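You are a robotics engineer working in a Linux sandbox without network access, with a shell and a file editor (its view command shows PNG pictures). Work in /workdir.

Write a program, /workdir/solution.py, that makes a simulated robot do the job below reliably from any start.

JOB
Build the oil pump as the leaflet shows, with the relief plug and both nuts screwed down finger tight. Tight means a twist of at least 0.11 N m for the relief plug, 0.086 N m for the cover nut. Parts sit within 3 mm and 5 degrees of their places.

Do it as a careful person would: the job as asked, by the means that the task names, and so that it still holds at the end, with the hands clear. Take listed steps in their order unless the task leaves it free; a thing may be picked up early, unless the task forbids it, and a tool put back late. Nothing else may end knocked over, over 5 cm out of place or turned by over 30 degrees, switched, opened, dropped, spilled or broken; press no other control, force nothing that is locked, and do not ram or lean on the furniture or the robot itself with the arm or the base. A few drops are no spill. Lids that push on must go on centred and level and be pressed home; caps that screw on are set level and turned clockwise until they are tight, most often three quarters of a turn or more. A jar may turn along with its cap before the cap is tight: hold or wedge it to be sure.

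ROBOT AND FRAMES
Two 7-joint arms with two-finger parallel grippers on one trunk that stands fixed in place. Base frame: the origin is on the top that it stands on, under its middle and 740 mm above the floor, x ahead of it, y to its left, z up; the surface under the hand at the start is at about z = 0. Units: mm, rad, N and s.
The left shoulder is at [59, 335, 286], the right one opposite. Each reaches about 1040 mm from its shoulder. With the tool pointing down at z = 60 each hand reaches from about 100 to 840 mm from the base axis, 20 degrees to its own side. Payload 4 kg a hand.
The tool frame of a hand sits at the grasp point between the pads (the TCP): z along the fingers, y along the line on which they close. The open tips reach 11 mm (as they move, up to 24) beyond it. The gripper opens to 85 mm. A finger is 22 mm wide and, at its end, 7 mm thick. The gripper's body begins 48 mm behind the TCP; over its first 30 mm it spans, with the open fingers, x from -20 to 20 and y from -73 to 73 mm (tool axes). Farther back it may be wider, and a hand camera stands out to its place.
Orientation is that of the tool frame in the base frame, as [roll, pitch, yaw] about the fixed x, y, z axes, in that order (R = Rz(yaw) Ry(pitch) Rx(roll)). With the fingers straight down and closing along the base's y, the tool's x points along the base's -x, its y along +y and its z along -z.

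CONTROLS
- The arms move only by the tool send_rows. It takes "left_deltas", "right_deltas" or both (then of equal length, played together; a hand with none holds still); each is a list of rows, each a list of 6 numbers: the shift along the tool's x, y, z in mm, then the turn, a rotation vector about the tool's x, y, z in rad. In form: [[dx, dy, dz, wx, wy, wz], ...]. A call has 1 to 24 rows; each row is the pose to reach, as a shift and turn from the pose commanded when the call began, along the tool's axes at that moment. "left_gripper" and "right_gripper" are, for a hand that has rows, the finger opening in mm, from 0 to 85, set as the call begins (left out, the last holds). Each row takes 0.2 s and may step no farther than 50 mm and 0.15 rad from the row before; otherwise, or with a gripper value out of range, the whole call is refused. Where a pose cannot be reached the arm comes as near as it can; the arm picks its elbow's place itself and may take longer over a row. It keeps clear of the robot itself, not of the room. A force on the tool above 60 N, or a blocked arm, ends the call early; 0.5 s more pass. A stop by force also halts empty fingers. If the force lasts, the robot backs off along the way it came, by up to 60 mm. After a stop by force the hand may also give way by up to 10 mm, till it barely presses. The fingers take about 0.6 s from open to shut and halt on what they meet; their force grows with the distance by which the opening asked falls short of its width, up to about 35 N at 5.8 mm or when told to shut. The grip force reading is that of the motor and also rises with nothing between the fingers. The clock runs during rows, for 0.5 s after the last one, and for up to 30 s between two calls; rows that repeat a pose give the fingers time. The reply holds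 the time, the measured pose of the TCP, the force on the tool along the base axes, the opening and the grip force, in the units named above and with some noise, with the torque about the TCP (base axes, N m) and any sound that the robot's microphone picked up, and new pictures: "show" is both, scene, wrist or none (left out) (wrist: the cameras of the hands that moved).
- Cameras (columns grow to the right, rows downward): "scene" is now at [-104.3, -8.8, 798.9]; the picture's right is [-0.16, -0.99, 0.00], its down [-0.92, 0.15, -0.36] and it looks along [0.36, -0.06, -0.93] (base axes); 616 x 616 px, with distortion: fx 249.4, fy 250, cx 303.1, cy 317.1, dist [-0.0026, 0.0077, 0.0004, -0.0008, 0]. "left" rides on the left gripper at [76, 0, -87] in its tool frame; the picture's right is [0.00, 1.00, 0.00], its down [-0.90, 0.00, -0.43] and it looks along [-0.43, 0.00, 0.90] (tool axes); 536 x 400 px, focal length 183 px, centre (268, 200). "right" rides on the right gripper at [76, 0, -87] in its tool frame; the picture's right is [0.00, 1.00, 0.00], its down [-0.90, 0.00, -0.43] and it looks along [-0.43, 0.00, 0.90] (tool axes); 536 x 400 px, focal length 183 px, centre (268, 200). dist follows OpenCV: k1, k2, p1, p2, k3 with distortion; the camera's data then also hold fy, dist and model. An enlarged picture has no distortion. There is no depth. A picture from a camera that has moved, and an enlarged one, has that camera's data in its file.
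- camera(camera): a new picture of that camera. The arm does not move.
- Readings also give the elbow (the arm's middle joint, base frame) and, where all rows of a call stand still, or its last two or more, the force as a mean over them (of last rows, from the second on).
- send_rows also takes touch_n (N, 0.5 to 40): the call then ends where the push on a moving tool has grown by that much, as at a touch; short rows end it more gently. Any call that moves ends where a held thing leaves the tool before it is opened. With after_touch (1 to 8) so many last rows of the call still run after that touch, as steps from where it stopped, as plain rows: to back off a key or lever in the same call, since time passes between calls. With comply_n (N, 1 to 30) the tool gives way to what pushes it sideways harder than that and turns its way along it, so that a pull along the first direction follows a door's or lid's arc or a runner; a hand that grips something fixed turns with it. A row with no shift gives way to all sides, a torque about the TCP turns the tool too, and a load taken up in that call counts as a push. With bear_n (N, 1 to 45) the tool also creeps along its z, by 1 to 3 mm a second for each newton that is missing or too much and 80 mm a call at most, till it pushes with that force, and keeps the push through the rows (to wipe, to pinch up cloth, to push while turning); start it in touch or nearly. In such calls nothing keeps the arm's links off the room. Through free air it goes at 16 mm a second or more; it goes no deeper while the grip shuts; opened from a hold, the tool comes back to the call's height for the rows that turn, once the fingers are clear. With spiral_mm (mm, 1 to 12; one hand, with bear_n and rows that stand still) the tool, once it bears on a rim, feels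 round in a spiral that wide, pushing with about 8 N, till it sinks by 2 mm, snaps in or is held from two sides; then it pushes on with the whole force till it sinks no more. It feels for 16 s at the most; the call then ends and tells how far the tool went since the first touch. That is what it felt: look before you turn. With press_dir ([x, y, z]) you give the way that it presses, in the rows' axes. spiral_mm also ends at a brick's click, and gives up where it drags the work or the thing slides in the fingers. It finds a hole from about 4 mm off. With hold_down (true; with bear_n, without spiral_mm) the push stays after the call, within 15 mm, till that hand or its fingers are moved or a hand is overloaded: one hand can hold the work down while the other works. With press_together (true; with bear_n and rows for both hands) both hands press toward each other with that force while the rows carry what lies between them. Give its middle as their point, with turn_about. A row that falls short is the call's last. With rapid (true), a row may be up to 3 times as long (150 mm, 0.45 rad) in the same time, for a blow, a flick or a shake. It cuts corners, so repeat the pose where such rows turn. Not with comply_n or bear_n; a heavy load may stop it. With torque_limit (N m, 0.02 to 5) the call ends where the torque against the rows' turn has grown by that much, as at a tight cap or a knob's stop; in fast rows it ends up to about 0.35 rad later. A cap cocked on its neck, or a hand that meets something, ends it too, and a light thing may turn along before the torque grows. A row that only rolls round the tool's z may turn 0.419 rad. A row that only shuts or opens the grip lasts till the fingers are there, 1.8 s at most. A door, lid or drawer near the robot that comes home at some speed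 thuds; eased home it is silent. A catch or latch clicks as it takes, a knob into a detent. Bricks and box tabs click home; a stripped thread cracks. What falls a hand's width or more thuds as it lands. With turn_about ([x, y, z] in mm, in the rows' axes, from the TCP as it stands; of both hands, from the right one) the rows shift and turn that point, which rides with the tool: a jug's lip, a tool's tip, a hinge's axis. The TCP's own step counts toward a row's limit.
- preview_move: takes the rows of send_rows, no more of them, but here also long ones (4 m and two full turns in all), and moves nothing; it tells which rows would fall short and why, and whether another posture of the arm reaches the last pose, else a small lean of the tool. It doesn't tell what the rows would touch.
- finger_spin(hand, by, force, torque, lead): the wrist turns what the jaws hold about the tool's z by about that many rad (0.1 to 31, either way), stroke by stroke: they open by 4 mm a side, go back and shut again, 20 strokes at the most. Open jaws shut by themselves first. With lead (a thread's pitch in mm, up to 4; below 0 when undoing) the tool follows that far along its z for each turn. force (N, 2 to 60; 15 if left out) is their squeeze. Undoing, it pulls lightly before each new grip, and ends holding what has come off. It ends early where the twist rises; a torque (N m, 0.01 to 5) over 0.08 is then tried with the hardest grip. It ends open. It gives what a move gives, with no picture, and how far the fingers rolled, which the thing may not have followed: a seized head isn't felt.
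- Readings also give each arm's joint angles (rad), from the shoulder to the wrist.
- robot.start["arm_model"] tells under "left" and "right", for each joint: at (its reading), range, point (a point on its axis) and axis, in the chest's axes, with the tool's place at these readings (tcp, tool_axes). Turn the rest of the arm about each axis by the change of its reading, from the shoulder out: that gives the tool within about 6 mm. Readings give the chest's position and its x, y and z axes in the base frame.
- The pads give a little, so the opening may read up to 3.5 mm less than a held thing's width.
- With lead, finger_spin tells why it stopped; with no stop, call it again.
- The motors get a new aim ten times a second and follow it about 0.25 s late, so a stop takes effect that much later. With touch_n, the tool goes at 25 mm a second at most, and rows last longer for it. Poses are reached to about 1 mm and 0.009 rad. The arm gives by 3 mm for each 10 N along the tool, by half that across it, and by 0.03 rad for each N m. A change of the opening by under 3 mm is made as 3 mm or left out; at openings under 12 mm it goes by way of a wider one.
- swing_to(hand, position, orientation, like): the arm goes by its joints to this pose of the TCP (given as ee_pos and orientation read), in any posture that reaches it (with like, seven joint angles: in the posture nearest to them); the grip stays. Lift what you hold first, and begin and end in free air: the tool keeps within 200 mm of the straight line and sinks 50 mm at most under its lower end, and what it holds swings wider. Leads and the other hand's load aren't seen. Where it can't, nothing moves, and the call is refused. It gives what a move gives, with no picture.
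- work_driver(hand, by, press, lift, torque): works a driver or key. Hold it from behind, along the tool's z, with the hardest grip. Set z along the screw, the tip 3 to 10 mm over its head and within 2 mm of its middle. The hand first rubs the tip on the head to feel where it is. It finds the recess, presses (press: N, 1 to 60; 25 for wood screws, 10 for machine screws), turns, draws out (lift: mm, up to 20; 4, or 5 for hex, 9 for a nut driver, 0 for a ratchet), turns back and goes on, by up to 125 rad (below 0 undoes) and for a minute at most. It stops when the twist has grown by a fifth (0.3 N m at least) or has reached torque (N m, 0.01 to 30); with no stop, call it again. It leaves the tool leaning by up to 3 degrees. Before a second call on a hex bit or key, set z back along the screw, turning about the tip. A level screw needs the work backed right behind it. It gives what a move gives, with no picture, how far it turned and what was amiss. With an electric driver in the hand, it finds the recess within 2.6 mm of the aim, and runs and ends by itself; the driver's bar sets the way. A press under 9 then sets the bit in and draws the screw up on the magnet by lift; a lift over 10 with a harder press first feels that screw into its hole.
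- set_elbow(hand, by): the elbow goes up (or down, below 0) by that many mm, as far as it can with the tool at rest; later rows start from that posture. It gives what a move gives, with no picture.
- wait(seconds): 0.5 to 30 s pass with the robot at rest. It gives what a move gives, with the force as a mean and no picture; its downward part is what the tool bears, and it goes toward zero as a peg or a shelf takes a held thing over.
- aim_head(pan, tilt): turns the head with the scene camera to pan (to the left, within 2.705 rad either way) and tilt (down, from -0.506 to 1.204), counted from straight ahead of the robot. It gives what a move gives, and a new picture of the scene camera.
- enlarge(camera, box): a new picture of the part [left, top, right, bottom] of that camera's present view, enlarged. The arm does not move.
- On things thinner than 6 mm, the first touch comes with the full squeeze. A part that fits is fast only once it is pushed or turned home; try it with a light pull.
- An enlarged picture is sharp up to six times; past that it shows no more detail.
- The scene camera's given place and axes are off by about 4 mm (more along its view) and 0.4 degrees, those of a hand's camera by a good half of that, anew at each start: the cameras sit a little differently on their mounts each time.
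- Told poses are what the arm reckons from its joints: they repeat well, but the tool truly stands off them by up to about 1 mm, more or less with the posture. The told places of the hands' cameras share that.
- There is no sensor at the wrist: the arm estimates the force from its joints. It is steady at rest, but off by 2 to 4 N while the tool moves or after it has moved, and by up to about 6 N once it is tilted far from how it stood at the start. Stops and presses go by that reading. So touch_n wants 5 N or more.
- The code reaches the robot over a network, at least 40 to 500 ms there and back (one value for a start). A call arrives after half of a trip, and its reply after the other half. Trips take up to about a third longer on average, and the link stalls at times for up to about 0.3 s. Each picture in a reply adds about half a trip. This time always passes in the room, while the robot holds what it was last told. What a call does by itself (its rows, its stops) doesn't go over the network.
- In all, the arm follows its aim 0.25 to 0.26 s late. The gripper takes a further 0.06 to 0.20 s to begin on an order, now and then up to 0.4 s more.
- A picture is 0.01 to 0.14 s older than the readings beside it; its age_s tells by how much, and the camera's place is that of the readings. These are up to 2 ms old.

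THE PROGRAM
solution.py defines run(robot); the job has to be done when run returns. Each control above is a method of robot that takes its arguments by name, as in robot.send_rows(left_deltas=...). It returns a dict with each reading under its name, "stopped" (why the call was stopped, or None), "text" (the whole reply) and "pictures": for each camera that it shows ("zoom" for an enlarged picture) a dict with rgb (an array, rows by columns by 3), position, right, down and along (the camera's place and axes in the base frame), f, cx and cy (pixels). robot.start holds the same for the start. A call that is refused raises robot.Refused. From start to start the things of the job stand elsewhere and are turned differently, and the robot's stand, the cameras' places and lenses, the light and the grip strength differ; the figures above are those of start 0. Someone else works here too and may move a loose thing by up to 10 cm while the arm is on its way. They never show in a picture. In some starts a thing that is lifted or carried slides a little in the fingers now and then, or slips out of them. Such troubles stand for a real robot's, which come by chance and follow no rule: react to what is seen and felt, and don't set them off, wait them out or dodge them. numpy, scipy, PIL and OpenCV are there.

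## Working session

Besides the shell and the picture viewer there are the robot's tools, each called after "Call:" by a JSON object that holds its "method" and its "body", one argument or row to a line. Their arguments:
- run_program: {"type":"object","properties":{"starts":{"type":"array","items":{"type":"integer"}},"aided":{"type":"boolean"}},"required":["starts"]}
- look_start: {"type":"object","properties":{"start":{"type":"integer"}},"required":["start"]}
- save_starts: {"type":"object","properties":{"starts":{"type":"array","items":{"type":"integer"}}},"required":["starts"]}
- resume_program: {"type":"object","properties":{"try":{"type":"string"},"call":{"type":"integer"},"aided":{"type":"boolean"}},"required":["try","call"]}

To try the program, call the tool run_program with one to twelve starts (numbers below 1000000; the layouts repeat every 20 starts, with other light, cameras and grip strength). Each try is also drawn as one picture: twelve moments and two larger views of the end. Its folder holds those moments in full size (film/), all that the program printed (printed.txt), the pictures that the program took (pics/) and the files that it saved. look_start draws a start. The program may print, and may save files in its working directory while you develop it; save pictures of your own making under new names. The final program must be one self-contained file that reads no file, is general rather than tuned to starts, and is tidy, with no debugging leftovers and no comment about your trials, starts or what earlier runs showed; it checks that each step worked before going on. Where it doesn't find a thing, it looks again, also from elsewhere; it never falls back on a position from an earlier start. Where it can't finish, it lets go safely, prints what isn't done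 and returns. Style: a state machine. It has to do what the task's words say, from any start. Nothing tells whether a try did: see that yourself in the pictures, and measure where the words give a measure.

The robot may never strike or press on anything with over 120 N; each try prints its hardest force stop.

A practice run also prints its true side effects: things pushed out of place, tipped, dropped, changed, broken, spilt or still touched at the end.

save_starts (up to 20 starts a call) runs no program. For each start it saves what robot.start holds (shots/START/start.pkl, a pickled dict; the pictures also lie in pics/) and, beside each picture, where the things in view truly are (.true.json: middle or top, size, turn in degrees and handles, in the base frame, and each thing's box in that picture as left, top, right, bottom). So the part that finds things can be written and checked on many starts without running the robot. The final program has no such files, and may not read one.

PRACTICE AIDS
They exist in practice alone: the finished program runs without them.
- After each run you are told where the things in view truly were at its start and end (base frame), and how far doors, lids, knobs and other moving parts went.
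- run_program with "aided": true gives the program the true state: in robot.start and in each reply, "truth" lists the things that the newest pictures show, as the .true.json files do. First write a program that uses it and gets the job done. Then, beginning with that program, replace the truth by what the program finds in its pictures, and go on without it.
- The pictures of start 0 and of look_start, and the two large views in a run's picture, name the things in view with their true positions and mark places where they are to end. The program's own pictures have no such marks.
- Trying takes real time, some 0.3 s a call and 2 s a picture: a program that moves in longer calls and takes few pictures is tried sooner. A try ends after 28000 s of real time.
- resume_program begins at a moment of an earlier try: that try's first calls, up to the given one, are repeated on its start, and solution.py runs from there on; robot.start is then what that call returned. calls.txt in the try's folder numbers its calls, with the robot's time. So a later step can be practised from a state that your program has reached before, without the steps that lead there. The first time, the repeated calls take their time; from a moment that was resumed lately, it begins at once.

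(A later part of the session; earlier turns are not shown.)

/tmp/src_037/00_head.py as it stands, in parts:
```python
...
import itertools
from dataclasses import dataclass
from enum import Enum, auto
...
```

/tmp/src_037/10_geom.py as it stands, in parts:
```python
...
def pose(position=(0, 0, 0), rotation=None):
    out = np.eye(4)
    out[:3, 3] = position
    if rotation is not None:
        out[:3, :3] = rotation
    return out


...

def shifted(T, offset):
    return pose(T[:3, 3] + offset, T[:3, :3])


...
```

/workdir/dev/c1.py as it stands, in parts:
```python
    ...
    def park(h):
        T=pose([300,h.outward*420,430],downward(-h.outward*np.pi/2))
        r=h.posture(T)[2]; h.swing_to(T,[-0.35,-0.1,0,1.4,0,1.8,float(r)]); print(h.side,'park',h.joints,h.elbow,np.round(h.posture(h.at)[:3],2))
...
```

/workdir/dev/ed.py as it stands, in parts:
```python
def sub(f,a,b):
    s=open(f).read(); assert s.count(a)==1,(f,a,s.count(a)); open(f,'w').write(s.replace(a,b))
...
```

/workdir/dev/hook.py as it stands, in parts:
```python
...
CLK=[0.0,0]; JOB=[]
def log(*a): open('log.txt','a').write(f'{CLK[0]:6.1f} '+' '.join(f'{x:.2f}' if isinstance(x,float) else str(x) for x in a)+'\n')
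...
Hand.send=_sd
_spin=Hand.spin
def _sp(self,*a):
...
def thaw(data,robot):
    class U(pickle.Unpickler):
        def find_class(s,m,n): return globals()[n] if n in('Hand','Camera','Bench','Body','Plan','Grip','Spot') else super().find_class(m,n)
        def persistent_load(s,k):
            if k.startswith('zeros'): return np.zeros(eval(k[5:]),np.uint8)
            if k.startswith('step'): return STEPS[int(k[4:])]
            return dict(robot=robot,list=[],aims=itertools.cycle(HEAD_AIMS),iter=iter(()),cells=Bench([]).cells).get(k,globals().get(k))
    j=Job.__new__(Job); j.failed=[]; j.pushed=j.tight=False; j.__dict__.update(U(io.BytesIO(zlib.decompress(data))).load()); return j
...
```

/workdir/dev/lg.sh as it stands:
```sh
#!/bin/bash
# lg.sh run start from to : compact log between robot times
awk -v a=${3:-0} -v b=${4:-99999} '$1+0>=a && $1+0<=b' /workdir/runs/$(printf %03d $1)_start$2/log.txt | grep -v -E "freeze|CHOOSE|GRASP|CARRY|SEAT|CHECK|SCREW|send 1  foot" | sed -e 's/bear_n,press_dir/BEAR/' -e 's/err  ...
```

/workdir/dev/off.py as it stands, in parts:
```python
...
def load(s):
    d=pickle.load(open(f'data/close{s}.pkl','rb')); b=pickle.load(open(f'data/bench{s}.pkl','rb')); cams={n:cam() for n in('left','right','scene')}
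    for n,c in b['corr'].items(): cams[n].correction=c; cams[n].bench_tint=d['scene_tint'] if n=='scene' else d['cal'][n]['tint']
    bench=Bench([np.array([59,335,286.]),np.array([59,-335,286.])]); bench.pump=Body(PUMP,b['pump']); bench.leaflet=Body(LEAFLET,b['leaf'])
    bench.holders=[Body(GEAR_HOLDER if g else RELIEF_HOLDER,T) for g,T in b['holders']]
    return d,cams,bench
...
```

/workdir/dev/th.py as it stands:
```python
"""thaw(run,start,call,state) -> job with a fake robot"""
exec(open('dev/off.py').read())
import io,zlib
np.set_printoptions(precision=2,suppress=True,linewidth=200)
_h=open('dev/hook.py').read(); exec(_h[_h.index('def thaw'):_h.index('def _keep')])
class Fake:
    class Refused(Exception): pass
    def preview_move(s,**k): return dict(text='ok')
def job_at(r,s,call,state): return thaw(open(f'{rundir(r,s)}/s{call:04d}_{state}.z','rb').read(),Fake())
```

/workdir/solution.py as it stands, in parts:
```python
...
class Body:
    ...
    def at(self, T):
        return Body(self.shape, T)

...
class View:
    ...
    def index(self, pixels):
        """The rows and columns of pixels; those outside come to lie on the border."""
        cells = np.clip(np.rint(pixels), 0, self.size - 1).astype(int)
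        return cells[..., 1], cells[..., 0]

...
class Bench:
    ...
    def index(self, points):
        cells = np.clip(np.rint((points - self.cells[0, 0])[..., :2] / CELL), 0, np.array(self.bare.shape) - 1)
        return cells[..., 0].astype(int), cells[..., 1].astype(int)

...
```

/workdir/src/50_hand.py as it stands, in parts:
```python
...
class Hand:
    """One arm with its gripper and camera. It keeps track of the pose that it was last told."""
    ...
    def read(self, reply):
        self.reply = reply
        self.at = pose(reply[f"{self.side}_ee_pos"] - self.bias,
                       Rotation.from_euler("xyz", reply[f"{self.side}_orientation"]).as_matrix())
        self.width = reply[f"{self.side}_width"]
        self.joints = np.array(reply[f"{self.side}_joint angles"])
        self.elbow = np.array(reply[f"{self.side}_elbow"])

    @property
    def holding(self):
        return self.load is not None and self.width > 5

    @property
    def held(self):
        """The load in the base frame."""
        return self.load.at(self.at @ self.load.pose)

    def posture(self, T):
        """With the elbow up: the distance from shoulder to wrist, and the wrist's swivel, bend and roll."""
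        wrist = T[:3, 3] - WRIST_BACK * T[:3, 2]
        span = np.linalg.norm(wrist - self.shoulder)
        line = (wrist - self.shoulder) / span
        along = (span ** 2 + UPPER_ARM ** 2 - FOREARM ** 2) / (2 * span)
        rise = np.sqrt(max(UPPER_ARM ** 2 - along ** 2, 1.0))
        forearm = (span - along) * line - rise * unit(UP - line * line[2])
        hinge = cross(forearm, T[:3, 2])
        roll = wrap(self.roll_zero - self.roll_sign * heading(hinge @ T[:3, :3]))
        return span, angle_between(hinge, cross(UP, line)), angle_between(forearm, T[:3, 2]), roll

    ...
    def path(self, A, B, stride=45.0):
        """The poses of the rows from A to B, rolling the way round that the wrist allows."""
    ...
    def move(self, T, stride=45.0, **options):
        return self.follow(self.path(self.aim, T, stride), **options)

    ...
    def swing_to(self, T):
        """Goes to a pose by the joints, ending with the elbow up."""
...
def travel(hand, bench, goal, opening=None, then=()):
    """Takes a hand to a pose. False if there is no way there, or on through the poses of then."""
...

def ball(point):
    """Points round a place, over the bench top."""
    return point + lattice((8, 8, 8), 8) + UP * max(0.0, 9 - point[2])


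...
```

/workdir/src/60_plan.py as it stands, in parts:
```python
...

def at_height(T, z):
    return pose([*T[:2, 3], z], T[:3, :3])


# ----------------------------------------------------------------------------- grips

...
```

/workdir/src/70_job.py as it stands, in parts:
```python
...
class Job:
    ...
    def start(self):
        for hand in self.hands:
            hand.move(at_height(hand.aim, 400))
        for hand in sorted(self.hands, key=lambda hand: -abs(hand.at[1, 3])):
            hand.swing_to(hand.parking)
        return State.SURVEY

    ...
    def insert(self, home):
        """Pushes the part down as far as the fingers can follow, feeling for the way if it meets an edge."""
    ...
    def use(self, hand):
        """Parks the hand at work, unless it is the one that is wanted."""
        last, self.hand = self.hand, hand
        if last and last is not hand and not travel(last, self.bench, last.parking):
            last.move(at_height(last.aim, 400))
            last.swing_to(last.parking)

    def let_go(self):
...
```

```bash
cd /workdir && cat > /tmp/a.py <<'EOF'
exec(open('dev/th.py').read())
r=pickle.load(open('shots/0/start.pkl','rb')); print(r['arm_model']['left']['range'])
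for s in (9,18):
    last=None
    for g in sorted(glob.glob(f'runs/037_start{s}/s*.z'))[:75:3]:
        j=thaw(open(g,'rb').read(),Fake())
        print(s,g[-16:-2].split('/')[-1],*[f'{h.joints} e{h.elbow.round()}' for h in j.hands])
EOF
python3 /tmp/a.py | sed 's/  */ /g'
```

```text
[[-3.05433, 3.05433], [-2.19911, 2.19911], [-3.05433, 3.05433], [0.03491, 2.53073], [-3.05433, 3.05433], [-2.04204, 2.04204], [-3.05433, 3.05433]]
9 s0047_find [-0.29 -0.12 0.59 1.56 0.07 1.68 1.78] e[ 13. 323. 704.] [-1.27 -0.76 -1.98 1.91 -1.23 0.97 -1.7 ] e[-40. -52. 585.]
9 s0081_find [-0.29 -0.12 0.59 1.56 0.07 1.68 1.78] e[ 13. 323. 704.] [-1.7 -1.02 -2.14 0.96 -0.8 1.49 0.37] e[ 92. 31. 500.]
9 s0117_find [-0.29 -0.12 0.59 1.56 0.07 1.68 1.78] e[ 13. 323. 704.] [-1.26 -0.58 -2.9 1.72 0.29 0.73 -0.33] e[ -28. -113. 636.]
9 s0138_find [-0.29 -0.12 0.59 1.56 0.07 1.68 1.78] e[ 13. 323. 704.] [-1.43 -0.74 -2.31 1.66 -0.68 1.38 0.92] e[ 4. -48. 594.]
9 s0161_choose [-0.29 -0.12 0.59 1.56 0.07 1.68 1.78] e[ 13. 323. 704.] [-1.39 -0.94 -1.86 1.15 -0.89 1.61 -1.74] e[-16. 5. 529.]
9 s0176_check [ 0.72 0.26 -0.13 2.31 0.13 0.84 0.15] e[144. 264. 693.] [ 0.07 -0.16 0.85 1.56 0.13 1.69 1.69] e[ -3. -342. 702.]
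9 s0191_set_down [-0.34 1.05 0.11 1.13 -0.15 1.48 -0.05] e[404. 455. 494.] [ 0.07 -0.16 0.85 1.56 0.13 1.69 1.69] e[ -3. -342. 702.]
9 s0210_find [-0.65 0.55 -0.56 1.79 0.36 0.91 2.01] e[230. 466. 646.] [ 0.07 -0.16 0.85 1.56 0.13 1.69 1.69] e[ -3. -342. 702.]
9 s0240_choose [ 0.55 -0.07 0.1 2.26 0.01 0.95 -2.03] e[ 39. 350. 706.] [ 0.07 -0.16 0.85 1.56 0.13 1.69 1.69] e[ -3. -342. 702.]
9 s0253_check [ 0.67 0.07 0.24 2.4 -0.02 0.67 -2.51] e[ 87. 315. 705.] [ 0.07 -0.16 0.85 1.56 0.13 1.69 1.69] e[ -3. -342. 702.]
9 s0268_set_down [ 1.17 0.97 -0.25 1.23 0.28 1.22 0.09] e[200. 12. 524.] [ 0.07 -0.16 0.85 1.56 0.13 1.69 1.69] e[ -3. -342. 702.]
9 s0283_find [ 1.43 0.59 0.38 1.63 -0.26 0.96 -2. ] e[100. 97. 634.] [ 0.07 -0.16 0.85 1.56 0.13 1.69 1.69] e[ -3. -342. 702.]
9 s0302_check [-0.68 0.35 -1.4 2.37 0.53 0.77 1.01] e[162. 427. 683.] [ 0.07 -0.16 0.85 1.56 0.13 1.69 1.69] e[ -3. -342. 702.]
9 s0314_choose [-3.04 -0.91 -1.4 2.17 -1.1 1.53 -0.66] e[392. 284. 540.] [ 0.07 -0.16 0.85 1.56 0.13 1.69 1.69] e[ -3. -342. 702.]
9 s0320_choose [-3.04 -0.91 -1.4 2.17 -1.1 1.53 -0.66] e[392. 284. 540.] [ 0.07 -0.16 0.85 1.56 0.13 1.69 1.69] e[ -3. -342. 702.]
9 s0341_choose [-0.5 -0.35 -0.69 2.35 -0.26 1.08 2.59] e[-74. 264. 679.] [ 0.07 -0.16 0.85 1.56 0.13 1.69 1.69] e[ -3. -342. 702.]
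9 s0358_screw [-1.03 -0.07 -0.06 1.53 -0. 1.68 1.87] e[ 40. 307. 706.] [ 1.63 0.81 0.67 1.5 -0.55 1.03 -1.19] e[ 49. -24. 574.]
9 s0370_find [-1.03 -0.07 -0.06 1.53 -0. 1.68 1.87] e[ 40. 307. 706.] [ 1.13 0.73 -0.31 1.13 0.21 1.31 0.15] e[184. -79. 600.]
9 s0385_set_down [-1.03 -0.07 -0.06 1.53 -0. 1.68 1.87] e[ 40. 307. 706.] [ 0.97 0.69 -0.05 2.12 0.77 0.75 0.4 ] e[ 216. -111. 610.]
9 s0399_find [-1.03 -0.07 -0.06 1.53 -0. 1.68 1.87] e[ 40. 307. 706.] [ 0.73 0.3 0.41 2.14 -0.18 0.73 -1.25] e[ 158. -250. 687.]
9 s0420_choose [-1.03 -0.07 -0.06 1.53 -0. 1.68 1.87] e[ 40. 307. 706.] [ 0.52 0.68 -0.9 1.75 0.61 1.01 0.97] e[ 290. -207. 616.]
9 s0431_find [-1.03 -0.07 -0.06 1.53 -0. 1.68 1.87] e[ 40. 307. 706.] [ 0.44 0.84 -0.93 1.83 0.85 0.92 1.38] e[ 345. -205. 569.]
9 s0449_set_down [-1.03 -0.07 -0.06 1.53 -0. 1.68 1.87] e[ 40. 307. 706.] [ 0.6 0.79 -0.63 1.85 0.69 0.73 0.48] e[ 308. -167. 584.]
9 s0464_find [-1.03 -0.07 -0.06 1.53 -0. 1.68 1.87] e[ 40. 307. 706.] [ 0.97 0.46 0.07 1.84 -0.04 0.84 -1.93] e[ 171. -179. 663.]
9 s0487_choose [-1.03 -0.07 -0.06 1.53 -0. 1.68 1.87] e[ 40. 307. 706.] [ 1.07 0.43 0.16 1.9 -0.09 0.82 -2.43] e[ 149. -179. 668.]
18 s0044_find [-0.46 -0.1 0.44 1.55 0.04 1.69 1.8 ] e[ 21. 318. 705.] [-1.45 -0.88 -2.2 1.3 -0.7 1.3 1.86] e[ 5. -8. 551.]
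18 s0075_find [ 1.11 0.22 1.1 2.35 -0.3 0.71 -1.9 ] e[111. 246. 695.] [-0.9 -0.08 0.06 1.53 0. 1.69 1.85] e[ 35. -307. 705.]
18 s0104_find [ 1.33 0.73 0.35 1.35 -0.26 1.11 -0.43] e[133. 56. 597.] [-0.9 -0.08 0.06 1.53 0. 1.69 1.85] e[ 35. -307. 705.]
18 s0143_find [ 0.27 0.72 1.08 1.9 -1.16 1.09 -1.26] e[334. 263. 599.] [-0.9 -0.08 0.06 1.53 0. 1.69 1.85] e[ 35. -307. 705.]
18 s0186_find [-0.2 -0.12 0.66 1.56 0.07 1.68 1.77] e[ 13. 327. 704.] [ 0.01 0.23 -0.18 2.28 0.56 0.78 -0.62] e[ 155. -335. 696.]
18 s0205_find [ 0.48 0.21 1.05 2.28 -0.26 0.77 -1.35] e[146. 294. 696.] [ 0.53 -0.33 1.06 1.56 0.28 1.74 1.45] e[ -47. -403. 686.]
18 s0228_choose [ 0.53 0.61 -0.77 1.64 0.48 1.08 1.18] e[270. 215. 632.] [ 0.53 -0.33 1.06 1.56 0.28 1.74 1.45] e[ -47. -403. 686.]
18 s0240_find [ 1.18 0.44 -0.01 1.62 0. 1.08 -1.71] e[134. 166. 666.] [ 0.53 -0.33 1.06 1.56 0.28 1.74 1.45] e[ -47. -403. 686.]
18 s0257_set_down [ 0.03 1. -0.39 1.86 -0.94 0.89 -0.52] e[414. 327. 514.] [ 0.53 -0.33 1.06 1.56 0.28 1.74 1.45] e[ -47. -403. 686.]
18 s0271_find [ 0.56 0.65 -0.74 1.56 0.47 1.12 0.68] e[277. 202. 623.] [ 0.53 -0.33 1.06 1.56 0.28 1.74 1.45] e[ -47. -403. 686.]
18 s0293_choose [ 2.1 -0.45 0.96 2.32 0.4 1.12 1.77] e[156. 479. 667.] [ 0.53 -0.33 1.06 1.56 0.28 1.74 1.45] e[ -47. -403. 686.]
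18 s0307_check [ 2.98 -0.68 1.98 2.13 0.59 1.07 -0.79] e[318. 357. 617.] [ 0.53 -0.33 1.06 1.56 0.28 1.74 1.45] e[ -47. -403. 686.]
18 s0323_seat [ 2.74 -0.52 1.97 2.28 0.71 0.78 -1.27] e[253. 395. 654.] [ 0.53 -0.33 1.06 1.56 0.28 1.74 1.45] e[ -47. -403. 686.]
18 s0345_find [ 2.42 -0.38 1.62 2.12 0.44 1.04 -1.03] e[181. 420. 679.] [ 0.53 -0.33 1.06 1.56 0.28 1.74 1.45] e[ -47. -403. 686.]
18 s0365_choose [ 1.14 -0.77 0.87 1.56 0.64 2.05 0.79] e[-55. 596. 591.] [ 0.95 0.06 0.07 2.41 -0.01 0.67 -2.44] e[ 79. -312. 706.]
18 s0380_find [ 1.09 0.66 0.25 1.78 -0.23 0.73 0.33] e[185. 104. 618.] [ 1.13 -0.78 0.86 1.56 0.64 2.05 0.79] e[ -56. -597. 590.]
18 s0400_set_down [ 1.78 1.41 0.99 1.25 -0.16 1.45 -2.06] e[-19. -78. 350.] [ 1.13 -0.78 0.86 1.56 0.64 2.05 0.79] e[ -56. -597. 590.]
18 s0406_find [ 1.77 1.43 0.98 1.02 -0.15 1.67 -2.1 ] e[-15. -81. 340.] [ 1.13 -0.78 0.86 1.56 0.64 2.05 0.79] e[ -56. -597. 590.]
18 s0409_find [ 1.77 1.43 0.98 1.02 -0.15 1.67 -2.1 ] e[-15. -81. 340.] [ 1.13 -0.78 0.86 1.56 0.64 2.05 0.79] e[ -56. -597. 590.]
18 s0412_find [ 1.77 1.43 0.98 1.02 -0.15 1.67 -2.1 ] e[-15. -81. 340.] [ 1.13 -0.78 0.86 1.56 0.64 2.05 0.79] e[ -56. -597. 590.]
18 s0415_find [ 1.77 1.43 0.98 1.02 -0.15 1.67 -2.1 ] e[-15. -81. 340.] [ 1.13 -0.78 0.86 1.56 0.64 2.05 0.79] e[ -56. -597. 590.]
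```

```bash
cd /workdir && cat src/00_head.py && python3 - <<'EOF'
import sys; sys.path.insert(0,'dev')
from ed import *
f='src/50_hand.py'
sub(f,'''    def posture(self, T):''','''    @property
    def wound_up(self):
        """Whether the shoulder's joints have wandered to near their ends."""
        return abs(self.joints[0]) > 2.3 or abs(self.joints[2]) > 2.6

    def posture(self, T):''')
sub(f,'''def ball(point):''','''def park(hand, bench):
    """Takes a hand out of the way, and its arm into the usual posture."""
    with suppress(Trouble):
        travel(hand, bench, hand.parking)
    if hand.at[2, 3] < 380:
        hand.move(at_height(hand.aim, 400))
    hand.swing_to(hand.parking)


def ball(point):''')
f='src/70_job.py'
sub(f,'''        """Parks the hand at work, unless it is the one that is wanted."""
        last, self.hand = self.hand, hand
        if last and last is not hand and not travel(last, self.bench, last.parking):
            last.move(at_height(last.aim, 400))
            last.swing_to(last.parking)
''','''        """Parks the hand at work, unless it is the one that is wanted and its arm is in a good posture."""
        if self.hand and (self.hand is not hand or hand.wound_up):
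            park(self.hand, self.bench)
        self.hand = hand
''')
sub('src/60_plan.py','''def at_height(T, z):
    return pose([*T[:2, 3], z], T[:3, :3])


''','')
s=open('src/10_geom.py').read(); i=s.index('def shifted'); j=s.index('\n\n\n',i)
s=s[:j]+'''


def at_height(T, z):
    return pose([*T[:2, 3], z], T[:3, :3])'''+s[j:]; open('src/10_geom.py','w').write(s)
sub('src/00_head.py','from dataclasses','from contextlib import suppress\nfrom dataclasses')
sub('dev/hook.py',"_spin=Hand.spin","""_sw=Hand.swing_to
def _swing(self,T):
    j=self.joints; t=CLK[0]; _sw(self,T); log('   swing',self.side,j,'->',self.joints,float(CLK[0]-t))
Hand.swing_to=_swing
_spin=Hand.spin""")
EOF
dev/build.sh dev/hook.py && python3 -c "import ast;ast.parse(open('solution.py').read())"
```

```text
"""Builds the oil pump: drive gear, idler gear, plunger, spring, plug, cover, two nuts.

Things are found by colour and then measured by fitting their known shapes to the edges in
several pictures. Units are mm, rad and N; a pose is a 4 x 4 matrix.
"""
import heapq
import itertools
from dataclasses import dataclass
from enum import Enum, auto
from functools import cached_property, lru_cache
from typing import Iterator

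import cv2
import numpy as np
from scipy.spatial.transform import Rotation
```

Call:
{"method": "run_program", "body": {
  "starts": [10,12,13,14,16,17,19,3]
}}

```text
start 10: the program ran to its end; ended at 1213 s after 380 calls; force stops 0; side effects: none; picture: runs/038_start10/film.png
truly, at the start (base frame, mm): drive gear middle [322.0, 161.0, 53.0], turned -27.0 degrees; idler gear middle [194.0, 133.0, 13.0], turned -117.0 degrees; relief plunger middle [457.0, -179.0, 10.0], turned -162.0 degrees; relief spring middle [199.0, -150.0, 16.0], turned 178.0 degrees; pump cover middle [601.0, 189.0, 14.0], turned 25.0 degrees; relief plug middle [307.0, -181.0, 11.0], turned -104.0 degrees; cover nut middle [458.0, -122.0, 6.0], turned -113.0 degrees; cover nut middle [361.0, -130.0, 18.0], turned -144.0 degrees; pump gear holder middle [297.0, 151.0, 13.0], turned -85.0 degrees; leaflet middle [624.0, -165.0, 133.0], turned -87.0 degrees; relief valve holder middle [295.0, -285.0, 11.0], turned -90.0 degrees; oil filter middle [680.0, 330.0, 55.0], turned -90.0 degrees; engine oil bottle middle [670.0, 450.0, 112.0], turned -82.0 degrees
truly, at the end (base frame, mm): drive gear middle [300.0, -53.0, 61.0], turned -37.0 degrees; idler gear middle [300.0, -87.0, 45.0], turned -159.0 degrees; relief plunger middle [366.0, -70.0, 28.0], turned -165.0 degrees; relief spring middle [367.0, -71.0, 54.0], turned 163.0 degrees; pump cover middle [300.0, -70.0, 71.0], turned -90.0 degrees; relief plug middle [366.0, -70.0, 82.0], turned -90.0 degrees; cover nut middle [324.0, -122.0, 71.0], turned -131.0 degrees; cover nut middle [276.0, -18.0, 71.0], turned -145.0 degrees
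Trouble: the fingers met something on their way to the relief plug
The pump is built.
clock 1213 views 96 real 1276

start 12: the program ran to its end; ended at 1322 s after 414 calls; force stops 0; side effects: none; picture: runs/038_start12/film.png
truly, at the start (base frame, mm): drive gear middle [184.0, 423.0, 43.0], turned 47.0 degrees; idler gear middle [474.0, 201.0, 13.0], turned 158.0 degrees; relief plunger middle [391.0, -201.0, 10.0], turned -116.0 degrees; relief spring middle [428.0, 30.0, 16.0], turned 164.0 degrees; pump cover middle [486.0, 366.0, 14.0], turned 158.0 degrees; relief plug middle [318.0, -188.0, 11.0], turned -68.0 degrees; cover nut middle [203.0, -149.0, 6.0], turned 102.0 degrees; cover nut middle [182.0, -45.0, 6.0], turned -123.0 degrees; leaflet middle [561.0, -88.0, 133.0], turned -88.0 degrees; relief valve holder middle [298.0, -87.0, 11.0], turned -93.0 degrees; pump gear holder middle [297.0, 370.0, 13.0], turned -57.0 degrees; oil filter middle [680.0, 530.0, 55.0], turned -90.0 degrees; engine oil bottle middle [670.0, 650.0, 112.0], turned -82.0 degrees
truly, at the end (base frame, mm): drive gear middle [300.0, 147.0, 61.0], turned 21.0 degrees; idler gear middle [300.0, 113.0, 45.0], turned 174.0 degrees; relief spring middle [366.0, 130.0, 54.0], turned -171.0 degrees; pump cover middle [300.0, 130.0, 71.0], turned -90.0 degrees; relief plug middle [366.0, 130.0, 82.0], turned -43.0 degrees; cover nut middle [276.0, 182.0, 71.0], turned 141.0 degrees; cover nut middle [324.0, 78.0, 71.0], turned -101.0 degrees
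Trouble: the pump cover is not where it was
Trouble: the left hand was stopped on its way: stopped in row 12 (left hand): the held thing left the tool; the commanded pose is now the measured one
Trouble: there is no way to take the cover nut as it lies
The pump is built.
clock 1322 views 99 real 1351

start 13: the program ran to its end; ended at 1226 s after 436 calls; force stops 0; side effects: none; picture: runs/038_start13/film.png
truly, at the start (base frame, mm): drive gear middle [152.0, -219.0, 43.0], turned -173.0 degrees; idler gear middle [194.0, -56.0, 13.0], turned 77.0 degrees; relief plunger middle [226.0, -254.0, 10.0], turned -6.0 degrees; relief spring middle [446.0, -417.0, 26.0], turned 129.0 degrees; pump cover middle [180.0, 133.0, 14.0], turned -163.0 degrees; relief plug middle [614.0, -417.0, 11.0], turned -71.0 degrees; cover nut middle [336.0, -260.0, 18.0], turned -147.0 degrees; cover nut middle [582.0, -391.0, 6.0], turned 34.0 degrees; relief valve holder middle [416.0, -413.0, 11.0], turned -11.0 degrees; leaflet middle [653.0, -117.0, 133.0], turned -37.0 degrees
truly, at the end (base frame, mm): drive gear middle [320.0, -179.0, 61.0], turned -150.0 degrees; idler gear middle [344.0, -203.0, 45.0], turned 80.0 degrees; relief plunger middle [379.0, -144.0, 28.0], turned -3.0 degrees; relief spring middle [378.0, -144.0, 54.0], turned 178.0 degrees; pump cover middle [332.0, -191.0, 71.0], turned -45.0 degrees; relief plug middle [379.0, -144.0, 82.0], turned -28.0 degrees; cover nut middle [279.0, -171.0, 71.0], turned -102.0 degrees; cover nut middle [386.0, -211.0, 71.0], turned 50.0 degrees; engine oil bottle middle [226.0, 438.0, 112.0], turned -37.0 degrees; copper grease can middle [64.0, 601.0, 108.0], turned -60.0 degrees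; brake fluid bottle middle [0.0, 679.0, 88.0], turned -45.0 degrees; oil filter middle [318.0, 361.0, 55.0], turned -45.0 degrees
The pump is built.
clock 1226 views 120 real 1296

start 14: the program ran to its end; ended at 1281 s after 410 calls; force stops 0; side effects: none; picture: runs/038_start14/film.png
truly, at the start (base frame, mm): drive gear middle [349.0, 157.0, 43.0], turned -169.0 degrees; idler gear middle [313.0, 421.0, 23.0], turned -153.0 degrees; relief plunger middle [80.0, 101.0, 10.0], turned 99.0 degrees; relief spring middle [188.0, -32.0, 16.0], turned 103.0 degrees; pump cover middle [438.0, 399.0, 14.0], turned -7.0 degrees; relief plug middle [145.0, 35.0, 11.0], turned 19.0 degrees; cover nut middle [190.0, 229.0, 6.0], turned 91.0 degrees; cover nut middle [340.0, -30.0, 16.0], turned -64.0 degrees; engine oil bottle middle [620.0, 650.0, 112.0], turned -82.0 degrees; leaflet middle [556.0, -102.0, 133.0], turned -93.0 degrees; oil filter middle [630.0, 530.0, 55.0], turned -90.0 degrees; relief valve holder middle [316.0, -97.0, 11.0], turned -110.0 degrees; pump gear holder middle [282.0, 346.0, 13.0], turned -95.0 degrees; copper grease can middle [620.0, 880.0, 108.0], turned -105.0 degrees
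truly, at the end (base frame, mm): drive gear middle [250.0, 147.0, 61.0], turned -165.0 degrees; idler gear middle [250.0, 113.0, 45.0], turned 110.0 degrees; pump cover middle [251.0, 130.0, 71.0], turned -90.0 degrees; relief plug middle [316.0, 130.0, 82.0], turned 2.0 degrees; cover nut middle [226.0, 182.0, 71.0], turned 109.0 degrees; cover nut middle [274.0, 78.0, 71.0], turned -25.0 degrees
Trouble: the right hand was stopped on its way: stopped in row 4 (right hand): the held thing left the tool; the commanded pose is now the measured one
The pump is built.
clock 1281 views 90 real 1340

start 16: the program ran to its end; ended at 1073 s after 320 calls; force stops 0; side effects: none; picture: runs/038_start16/film.png
truly, at the start (base frame, mm): drive gear middle [227.0, 210.0, 43.0], turned -17.0 degrees; idler gear middle [447.0, 163.0, 13.0], turned 107.0 degrees; relief plunger middle [351.0, -4.0, 10.0], turned 133.0 degrees; relief spring middle [382.0, -228.0, 16.0], turned -163.0 degrees; pump cover middle [517.0, 304.0, 14.0], turned -153.0 degrees; relief plug middle [226.0, -160.0, 11.0], turned -77.0 degrees; cover nut middle [140.0, -93.0, 16.0], turned -94.0 degrees; cover nut middle [222.0, 156.0, 6.0], turned 8.0 degrees; leaflet middle [595.0, -70.0, 133.0], turned -92.0 degrees; pump gear holder middle [295.0, 345.0, 13.0], turned -90.0 degrees; relief valve holder middle [184.0, -67.0, 11.0], turned -67.0 degrees; oil filter middle [680.0, 530.0, 55.0], turned -90.0 degrees; engine oil bottle middle [670.0, 650.0, 112.0], turned -82.0 degrees
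truly, at the end (base frame, mm): drive gear middle [300.0, 147.0, 61.0], turned -21.0 degrees; idler gear middle [300.0, 113.0, 45.0], turned 111.0 degrees; relief plunger middle [366.0, 130.0, 28.0], turned 145.0 degrees; pump cover middle [301.0, 130.0, 71.0], turned -90.0 degrees; relief plug middle [366.0, 130.0, 82.0], turned 45.0 degrees; cover nut middle [324.0, 78.0, 71.0], turned -53.0 degrees; cover nut middle [276.0, 182.0, 71.0], turned -9.0 degrees
The pump is built.
clock 1072 views 74 real 1108

start 17: the program ran to its end; ended at 1286 s after 499 calls; force stops 0; side effects: none; picture: runs/038_start17/film.png
truly, at the start (base frame, mm): drive gear middle [169.0, 140.0, 43.0], turned -28.0 degrees; idler gear middle [288.0, 480.0, 13.0], turned 42.0 degrees; relief plunger middle [448.0, 70.0, 10.0], turned 119.0 degrees; relief spring middle [439.0, -94.0, 16.0], turned -53.0 degrees; pump cover middle [489.0, 374.0, 14.0], turned 42.0 degrees; relief plug middle [460.0, 147.0, 11.0], turned 45.0 degrees; cover nut middle [226.0, -199.0, 6.0], turned 54.0 degrees; cover nut middle [359.0, 199.0, 18.0], turned 157.0 degrees; leaflet middle [604.0, -14.0, 133.0], turned -92.0 degrees; relief valve holder middle [295.0, -85.0, 11.0], turned -90.0 degrees; oil filter middle [680.0, 530.0, 55.0], turned -90.0 degrees; pump gear holder middle [295.0, 345.0, 13.0], turned -90.0 degrees; engine oil bottle middle [670.0, 650.0, 112.0], turned -82.0 degrees
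truly, at the end (base frame, mm): drive gear middle [300.0, 147.0, 61.0], turned -37.0 degrees; idler gear middle [300.0, 113.0, 45.0], turned -17.0 degrees; relief plunger middle [366.0, 130.0, 28.0], turned 121.0 degrees; relief spring middle [367.0, 130.0, 54.0], turned -34.0 degrees; pump cover middle [300.0, 131.0, 71.0], turned -89.0 degrees; relief plug middle [366.0, 130.0, 82.0], turned 31.0 degrees; cover nut middle [324.0, 78.0, 71.0], turned 95.0 degrees; cover nut middle [276.0, 182.0, 73.0], turned -71.0 degrees
Trouble: the left hand was stopped on its way: stopped in row 9 (left hand): the held thing left the tool; the commanded pose is now the measured one
Trouble: the cover nut does not go down
Not done: cover nut.
clock 1283 views 138 real 1366

start 19: the program ran to its end; ended at 735 s after 395 calls; force stops 0; side effects: none; picture: runs/038_start19/film.png
truly, at the start (base frame, mm): drive gear middle [299.0, 281.0, 43.0], turned -134.0 degrees; idler gear middle [115.0, 188.0, 23.0], turned -39.0 degrees; relief plunger middle [403.0, -323.0, 10.0], turned -171.0 degrees; relief spring middle [463.0, 9.0, 16.0], turned -10.0 degrees; pump cover middle [460.0, 183.0, 14.0], turned 103.0 degrees; relief plug middle [342.0, -20.0, 23.0], turned -177.0 degrees; cover nut middle [426.0, -209.0, 6.0], turned 23.0 degrees; cover nut middle [191.0, -98.0, 6.0], turned 25.0 degrees; leaflet middle [609.0, -224.0, 133.0], turned -93.0 degrees; relief valve holder middle [295.0, -285.0, 11.0], turned -90.0 degrees; pump gear holder middle [159.0, 132.0, 13.0], turned -78.0 degrees
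truly, at the end (base frame, mm): drive gear middle [300.0, -53.0, 61.0], turned 112.0 degrees; idler gear middle [300.0, -87.0, 45.0], turned -92.0 degrees; relief plunger middle [366.0, -70.0, 70.0], turned -127.0 degrees; relief spring middle [463.0, 9.0, 16.0], turned -10.0 degrees; pump cover middle [460.0, 183.0, 14.0], turned 103.0 degrees; relief plug middle [342.0, -20.0, 23.0], turned -177.0 degrees; cover nut middle [426.0, -209.0, 6.0], turned 23.0 degrees; cover nut middle [191.0, -98.0, 6.0], turned 25.0 degrees
Trouble: the right hand was stopped on its way: stopped in row 7 (right hand): the held thing left the tool; the commanded pose is now the measured one
Trouble: the relief plunger is not home
Trouble: the relief plunger is not home
Trouble: there is no way to take the relief plunger as it lies
Trouble: the relief plunger is not home
Trouble: there is no way to take the relief plunger as it lies
Trouble: the relief plunger is not home
Trouble: there is no way to take the relief plunger as it lies
Trouble: the relief plunger is not home
Trouble: there is no way to take the relief plunger as it lies
Trouble: the relief plunger is not home
Trouble: there is no way to take the relief plunger as it lies
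Trouble: the relief plunger is not home
Trouble: there is no way to take the relief plunger as it lies
Trouble: the relief plunger is not home
Trouble: there is no way to take the relief plunger as it lies
Trouble: the relief plunger is not home
Trouble: there is no way to take the relief plunger as it lies
Not done: relief plunger, relief spring, relief plug, pump cover, cover nut, cover nut.
clock 735 views 82 real 777

start 3: the program ran to its end; ended at 1351 s after 528 calls; force stops 0; side effects: none; picture: runs/038_start3/film.png
truly, at the start (base frame, mm): drive gear middle [221.0, -193.0, 43.0], turned 60.0 degrees; idler gear middle [147.0, -58.0, 13.0], turned -161.0 degrees; relief plunger middle [426.0, -181.0, 10.0], turned 152.0 degrees; relief spring middle [353.0, -147.0, 28.0], turned -82.0 degrees; pump cover middle [422.0, 90.0, 14.0], turned 39.0 degrees; relief plug middle [375.0, -204.0, 23.0], turned -40.0 degrees; cover nut middle [361.0, -68.0, 6.0], turned -52.0 degrees; cover nut middle [196.0, -443.0, 6.0], turned -34.0 degrees; leaflet middle [594.0, -357.0, 133.0], turned -82.0 degrees; oil filter middle [680.0, 230.0, 55.0], turned -90.0 degrees; relief valve holder middle [295.0, -385.0, 11.0], turned -90.0 degrees; engine oil bottle middle [670.0, 350.0, 112.0], turned -82.0 degrees; brake cleaner can middle [680.0, -700.0, 108.0], turned -70.0 degrees
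truly, at the end (base frame, mm): drive gear middle [300.0, -153.0, 61.0], turned 51.0 degrees; relief plunger middle [366.0, -170.0, 28.0], turned 151.0 degrees; relief spring middle [365.0, -170.0, 54.0], turned -171.0 degrees; pump cover middle [299.0, -170.0, 71.0], turned -90.0 degrees; relief plug middle [366.0, -170.0, 82.0], turned -29.0 degrees; cover nut middle [324.0, -222.0, 71.0], turned -86.0 degrees; cover nut middle [276.0, -118.0, 71.0], turned 95.0 degrees
Trouble: the idler gear is not where it was
Trouble: there is no way to take the relief spring as it lies
Trouble: there is no way to take the relief spring as it lies
The pump is built.
clock 1351 views 160 real 1401
```

```bash
cd /workdir && dev/lg.sh 38 17 780 9999 200 | grep -v " spots " | head -75
```

```text
 822.8 spin (24.0, 1.25, 0.15) foot [52.03 24.55 64.41] tilt 0.78 w 21.20 15.71 6 None
 858.9 spin (24.0, 1.25, 0.15) foot [51.69 24.28 63.52] tilt 0.29 w 21.20 4.28 4 the twist at the wrist rose to the torque asked for
 868.8 in seat 74 0.81 [-0.22 -0.04 0.36] turn [0.14 0.09 -8.91] colour 1.00
 868.8 plan right STAGE nut [358.94 198.93 18. ] t0 lean 0.00 w 16.80 30.80 tips 4.00
 884.0 hover 76 0.85 [-0.18 0.57 -0.01] [-0.1 0.23 -3.4 ]
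 887.2 send 8 touch_n at [358.92 199.31 40.7 ] w 30.80 F [-0.1 -0.9 -0.2] 
 888.4 send 1 at [358.92 199.31 40.8 ] w 14.80 F [-0.1 -0.7 -0.1] 
 893.5 send 21 foot [169.62 120.48 15.1 ] w 14.80 F [0.1 -0.9 -1. ] 
 893.5 SET_DOWN cover nut right
 893.5 in hand 77 0.85 0.76 shift [0.08 -0.26 -0.06] turn [0. -0.18 -0.38]
 895.8 send 5 touch_n foot [169.65 120.33 0.26] w 14.80 F [0.7 0.3 1. ] 
 915.5 spot 78 nut [420. -40. 6.] 2.00 -> nut [419.76 -40.55 6. ] t0 0.80
 915.5 plan right seat nut [419.76 -40.55 6. ] t0 lean 0.00 w 13.10 27.10 tips 3.35
 923.2 hover 81 0.83 [-0.48 0.03 -0.07] [-0.15 -0.01 -1.14]
 926.4 send 8 touch_n at [419.32 -40.79 27.6 ] w 26.80 F [-0.5 0. 0.7] 
 927.5 send 1 at [419.32 -40.69 27.7 ] w 12.80 F [-0.5 0.3 1.3] 
 932.6 send 20 foot [-52. -24.24 79.54] w 12.80 F [-0.7 -0.4 -0.9] 
 932.6 in hand 82 0.64 0.60 shift [-0.19 -0.23 0.08] turn [-0.01 -0.48 -0.17]
 932.6 pump 0.53 [0.12 0.69 -0. ] [0.16]
 934.5 send 3 foot [-51.88 -24.17 75.15] w 12.80 F [-0.6 0. 0.1] 
 936.1 send 5 BEAR foot [-51.85 -24.48 72.95] w 12.80 F [-2.3 -4.8 10.1] 
 942.7 send 14 BEAR foot [-51.79 -23.55 71.45] w 12.80 F [-3.2 -5.8 9.8] 
 944.9 send 4 foot [-51.86 -23.59 71.45] w 12.80 F [-1.3 -3.8 -2.3] 
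1005.9 spin (24.0, 1.25, 0.15) foot [-52.25 -23.78 69.55] tilt 0.41 w 21.20 13.98 5 None
1076.8 spin (24.0, 1.25, 0.15) foot [-52.73 -25.29 71.97] tilt 1.47 w 21.20 12.04 5 None
1076.8 TROUBLE screw Trouble('the cover nut does not go down')
1076.8 RECOVER cover nut right
1081.5 send 19 foot [170.07 119.98 14.75] w 21.20 F [-0.4 0.4 -0.2] 
1081.5 SET_DOWN cover nut right
1081.5 in hand 83 0.00 0.00 shift [0. -0. -0.01] turn [-0. -0. 0.01]
1083.7 send 5 touch_n foot [170.07 119.98 -0.05] w 21.20 F [0. 0.3 -0.5] 
1096.8 swing right [-2.36 0.38 -1.93 1.51 0.36 1.76 1.37] -> [-1.04 -0.07 -0.07 1.54 -0.01 1.68 1.88] 5.70
1115.2 spot 84 nut [419.28 -40.52 5.93] 2.00 -> None 
1123.7 SURVEY cover nut right
1134.9 swing right [-2.2 0.53 -2.03 1.52 0.49 1.84 1.15] -> [-1.03 -0.08 -0.06 1.54 -0. 1.68 1.87] 6.00
1134.9 MAP cover nut None
1210.2 swing right [-0.46 -0.1 0.44 1.55 0.05 1.68 1.8 ] -> [-0.91 -0.08 0.05 1.54 0.01 1.68 1.85] 2.00
1219.7 swing left [-0.85 -0.08 0.11 1.54 0.01 1.68 1.85] -> [-0.85 -0.08 0.11 1.54 0.01 1.68 1.85] 0.90
1253.8 swing right [-0.5 -0.1 0.4 1.55 0.04 1.68 1.8 ] -> [-0.9 -0.08 0.06 1.54 0.01 1.68 1.86] 2.60
1278.3 SURVEY cover nut left
1282.6 swing left [-1.07 -0.07 -0.09 1.53 -0.01 1.69 1.88] -> [-0.92 -0.08 0.04 1.54 0. 1.68 1.86] 1.20
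1282.6 MAP cover nut None
1282.6 FINISH cover nut None
```

```bash
cd /workdir && dev/lg.sh 38 19 390 640 170 | grep -v " spots " | head -60; grep -h swing runs/038_start1[02]/log.txt | sed 's/  */ /g' | head -12
```

```text
 391.5 hover 54 0.74 [-0.52 0.88 -0.01] [-0.06 -0.01 0.19]
 394.9 send 8 touch_n at [378.87 -478.34 66.4 ] w 25.60 F [-2.4 -1.4 1. ] 
 396.1 send 1 at [379.07 -478.34 66.3 ] w 12.00 F [-1.5 -1.2 1. ] 
 399.8 send 12 foot [104. 22.54 88.9 ] w 12.00 F [-1.2 -0.9 -0.9] 
 402.7 send 11 foot [-16.93 -0.34 63.6 ] w 12.00 F [-1.3 -0.2 -3. ] 
 402.7 in hand 55 0.70 0.66 shift [-0.19 -0.02 -0.23] turn [-0.1 -0.23 -0.51]
 402.7 pump 0.74 [-0.67 -0.66 0. ] [0.09]
 405.7 send 5 foot [-16.1 -0.48 46.03] w 12.00 F [-0.7 0.7 -1.2] 
 409.1 send 14 BEAR foot [-16.31 -0.54 18.23] w 12.00 F [-2.7 -1. 5.2] 
 420.8 in seat 56 0.71 [0.92 -0.05 -1.52] turn [-0.04 -0.06 37.16] colour 0.99
 420.8 plan right seat gear [114.79 187.38 21.48] t0 lean 0.00 w 38.40 52.40 tips 15.00
 428.5 hover 58 0.76 [0.48 -0.07 0.32] [-0.19 -0.18 0.54]
 431.8 send 8 touch_n at [115.47 187.46 48. ] w 52.40 F [-2.2 -0.3 0.2] 
 433.6 send 1 at [115.67 187.36 48.1 ] w 38.40 F [-2.1 -0.1 0.6] 
 439.0 send 21 foot [16.94 -0.25 65.3 ] w 38.40 F [-1.6 -0.4 -1.9] 
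 439.0 in hand 59 0.80 0.64 shift [0.22 -0.37 -0.37] turn [-0.04 -0.11 0.17]
 439.0 pump 0.80 [-0.54 -0.79 -0. ] [0.14]
 441.5 send 3 foot [17.71 -0.51 60.47] w 38.40 F [-1.1 -0.8 -1.4] 
 444.4 send 11 BEAR foot [17.21 -0.35 41.77] w 38.40 F [-2. -2. 8.1] 
 456.7 in seat 60 0.74 [0.93 -0.48 -2.03] turn [0.22 0.13 1.84] colour 1.00
 456.7 plan right seat plunger [401.22 -323.1 10. ] t0 lean 0.00 w 14 28.00 tips 14.50
 463.8 hover 62 0.86 [-0.55 0.02 -0.13] [-0.06 0.04 -0. ]
 467.2 send 8 touch_n at [400.77 -322.34 37.2 ] w 28.00 F [-0.7 -1.7 -0.5] 
 468.5 send 1 at [400.87 -322.34 37.3 ] w 14.00 F [-0.6 -1.7 -0.2] 
 472.8 send 17 foot [-0.16 66.1 85.78] w 14.00 F [-0.6 0.8 0.8] 
 472.8 in hand 63 0.73 0.69 shift [-0.05 -0.17 0.32] turn [0.11 0.1 -0. ]
 472.8 pump 0.80 [-1.04 -0.83 -0. ] [0.22]
 474.7 send 3 foot [0.49 65.31 81.56] w 14.00 F [-0.6 -0.2 0. ] 
 477.6 send 11 BEAR foot [0.11 64.95 73.66] w 14.00 F [-3.8 -2.1 9.5] 
 479.9 send 4 foot [1.68 65.77 82.16] w 14.00 F [-1.6 -0.6 0.3] 
 482.7 send 11 BEAR foot [0.82 65.38 66.86] w 14.00 F [-2.8 -0.3 10.4] 
 484.9 send 3 foot [1.09 64.91 68.46] w 14.00 F [0. -1.8 -8.5] 
 486.8 send 6 BEAR foot [0.49 65.6 67.17] w 14.00 F [-2.9 -3.9 10.7] 
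 488.9 send 3 foot [0.58 65.28 67.26] w 14.00 F [2. 1.8 -7.3] 
 490.8 send 6 BEAR foot [0.59 65.26 66.66] w 14.00 F [-1.3 -1.3 11.2] 
 492.9 send 3 foot [0.62 65.22 66.76] w 14.00 F [2.5 2.2 -6.4] 
 494.7 send 6 BEAR foot [0.59 65.26 66.66] w 14.00 F [-0.6 -0.6 9.5] 
 496.9 send 3 foot [0.77 65.06 66.86] w 14.00 F [4.6 2.1 -6.6] 
 498.7 send 6 BEAR foot [0.75 65. 66.66] w 14.00 F [1.5 -0.7 9.9] 
 500.9 send 3 foot [1.03 65.08 67.06] w 14.00 F [3.5 4.1 -8.2] 
 502.8 send 6 BEAR foot [1.05 65.06 66.96] w 14.00 F [-0.2 1.1 9.8] 
 504.9 send 3 foot [0.91 65.03 67.06] w 14.00 F [2.8 2.5 -7.5] 
 506.8 send 6 BEAR foot [0.96 65.11 67.06] w 14.00 F [-0.5 -0.5 10.7] 
 516.4 in seat 64 0.59 [0.09 -0.46 46.96] turn [0.07 -0.13 0. ] colour 1.00
 516.4 PUSH_HOME relief plunger right
 519.1 send 7 at [365.67 -69.24 123.4 ] w 0.00 F [0.3 -1.8 2.1] 
 521.3 send 8 BEAR at [365.67 -69.14 110.8 ] w 0.00 F [-1.7 -2.7 9.8] 
 527.6 send 24 BEAR at [365.87 -69.14 106.9 ] w 0.00 F [-2.2 -2.9 9.9] 
 531.6 send 12 BEAR at [365.77 -69.04 104.1 ] w 0.00 F [-4.2 -4.7 21. ] 
 540.3 in seat 66 0.63 [-0.08 -0.36 44.85] turn [0.26 -0.12 0. ] colour 1.00
 540.3 plan right seat plunger [400.67 -323.08 9.87] t0 lean 0.07 w 14 28.00 tips 14.50
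 540.3 PUSH_HOME relief plunger right
 545.6 send 7 at [365.17 -69.24 120.9 ] w 0.00 F [-0.9 -0.2 -0.1] 
 547.9 send 8 BEAR at [365.37 -68.64 104.1 ] w 0.00 F [-4.4 -2.4 12.8] 
 554.2 send 24 BEAR at [365.47 -68.64 104.1 ] w 0.00 F [-4.1 -1.9 10.4] 
 558.2 send 12 BEAR at [365.47 -68.64 104.1 ] w 0.00 F [-5.8 -3.7 19.7] 
 567.0 in seat 68 0.64 [-0.24 -0.48 45.18] turn [0.2 -0.13 -0. ] colour 1.00
 567.0 plan right seat plunger [400.67 -323.08 9.87] t0 lean 0.07 w 14 28.00 tips 14.50
 567.0 PUSH_HOME relief plunger right
 572.3 send 7 at [366.37 -70.14 121.5 ] w 0.00 F [-1.6 -1.2 0.6] 
 6.5 swing right [-0.51 0.36 -1.26 1.37 0.34 1.65 2.44] -> [-0.92 -0.08 0.04 1.54 0. 1.68 1.87] 4.30
 9.7 swing left [-0.05 0.34 -0.77 1.25 0.23 1.65 2.47] -> [-0.94 -0.08 0.03 1.54 -0. 1.68 1.86] 3.20
 54.9 swing left [-0.48 -0.09 0.41 1.54 0.04 1.69 1.81] -> [-0.83 -0.08 0.12 1.54 0.01 1.68 1.85] 1.90
 236.2 swing right [-0.91 -0.07 0.05 1.54 0. 1.68 1.86] -> [-0.91 -0.08 0.05 1.54 0. 1.68 1.86] 1.00
 443.5 swing right [-0.29 -0.12 0.58 1.56 0.07 1.68 1.78] -> [-0.81 -0.08 0.14 1.54 0.01 1.68 1.84] 2.50
 483.1 swing right [-2.17 0.57 -2.06 1.51 0.52 1.87 1.1 ] -> [-1.02 -0.07 -0.05 1.54 0. 1.68 1.86] 6.30
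1212.6 swing left [-0.79 -0.08 0.15 1.54 0.01 1.68 1.85] -> [-0.9 -0.08 0.06 1.54 0.01 1.68 1.86] 1.50
 17.2 swing left [ 0.15 0.17 0.57 1.4 -0.09 1.6 -2.73] -> [-0.84 -0.08 0.12 1.54 0.01 1.68 1.86] 14.30
 22.7 swing right [ 0.8 0.36 -0.02 1.12 0.01 1.67 2.32] -> [-0.82 -0.08 0.13 1.54 0.01 1.68 1.85] 5.50
 69.6 swing left [-0.81 -0.08 0.14 1.54 0.01 1.68 1.85] -> [-0.81 -0.08 0.14 1.54 0.01 1.68 1.85] 1.30
 630.7 swing right [-1.1 -0.07 -0.12 1.53 -0.01 1.68 1.88] -> [-0.94 -0.08 0.02 1.54 0. 1.68 1.87] 1.60
 642.6 swing left [-0.76 -0.09 0.18 1.54 0.02 1.68 1.83] -> [-0.93 -0.08 0.04 1.54 0.01 1.68 1.86] 1.40
```

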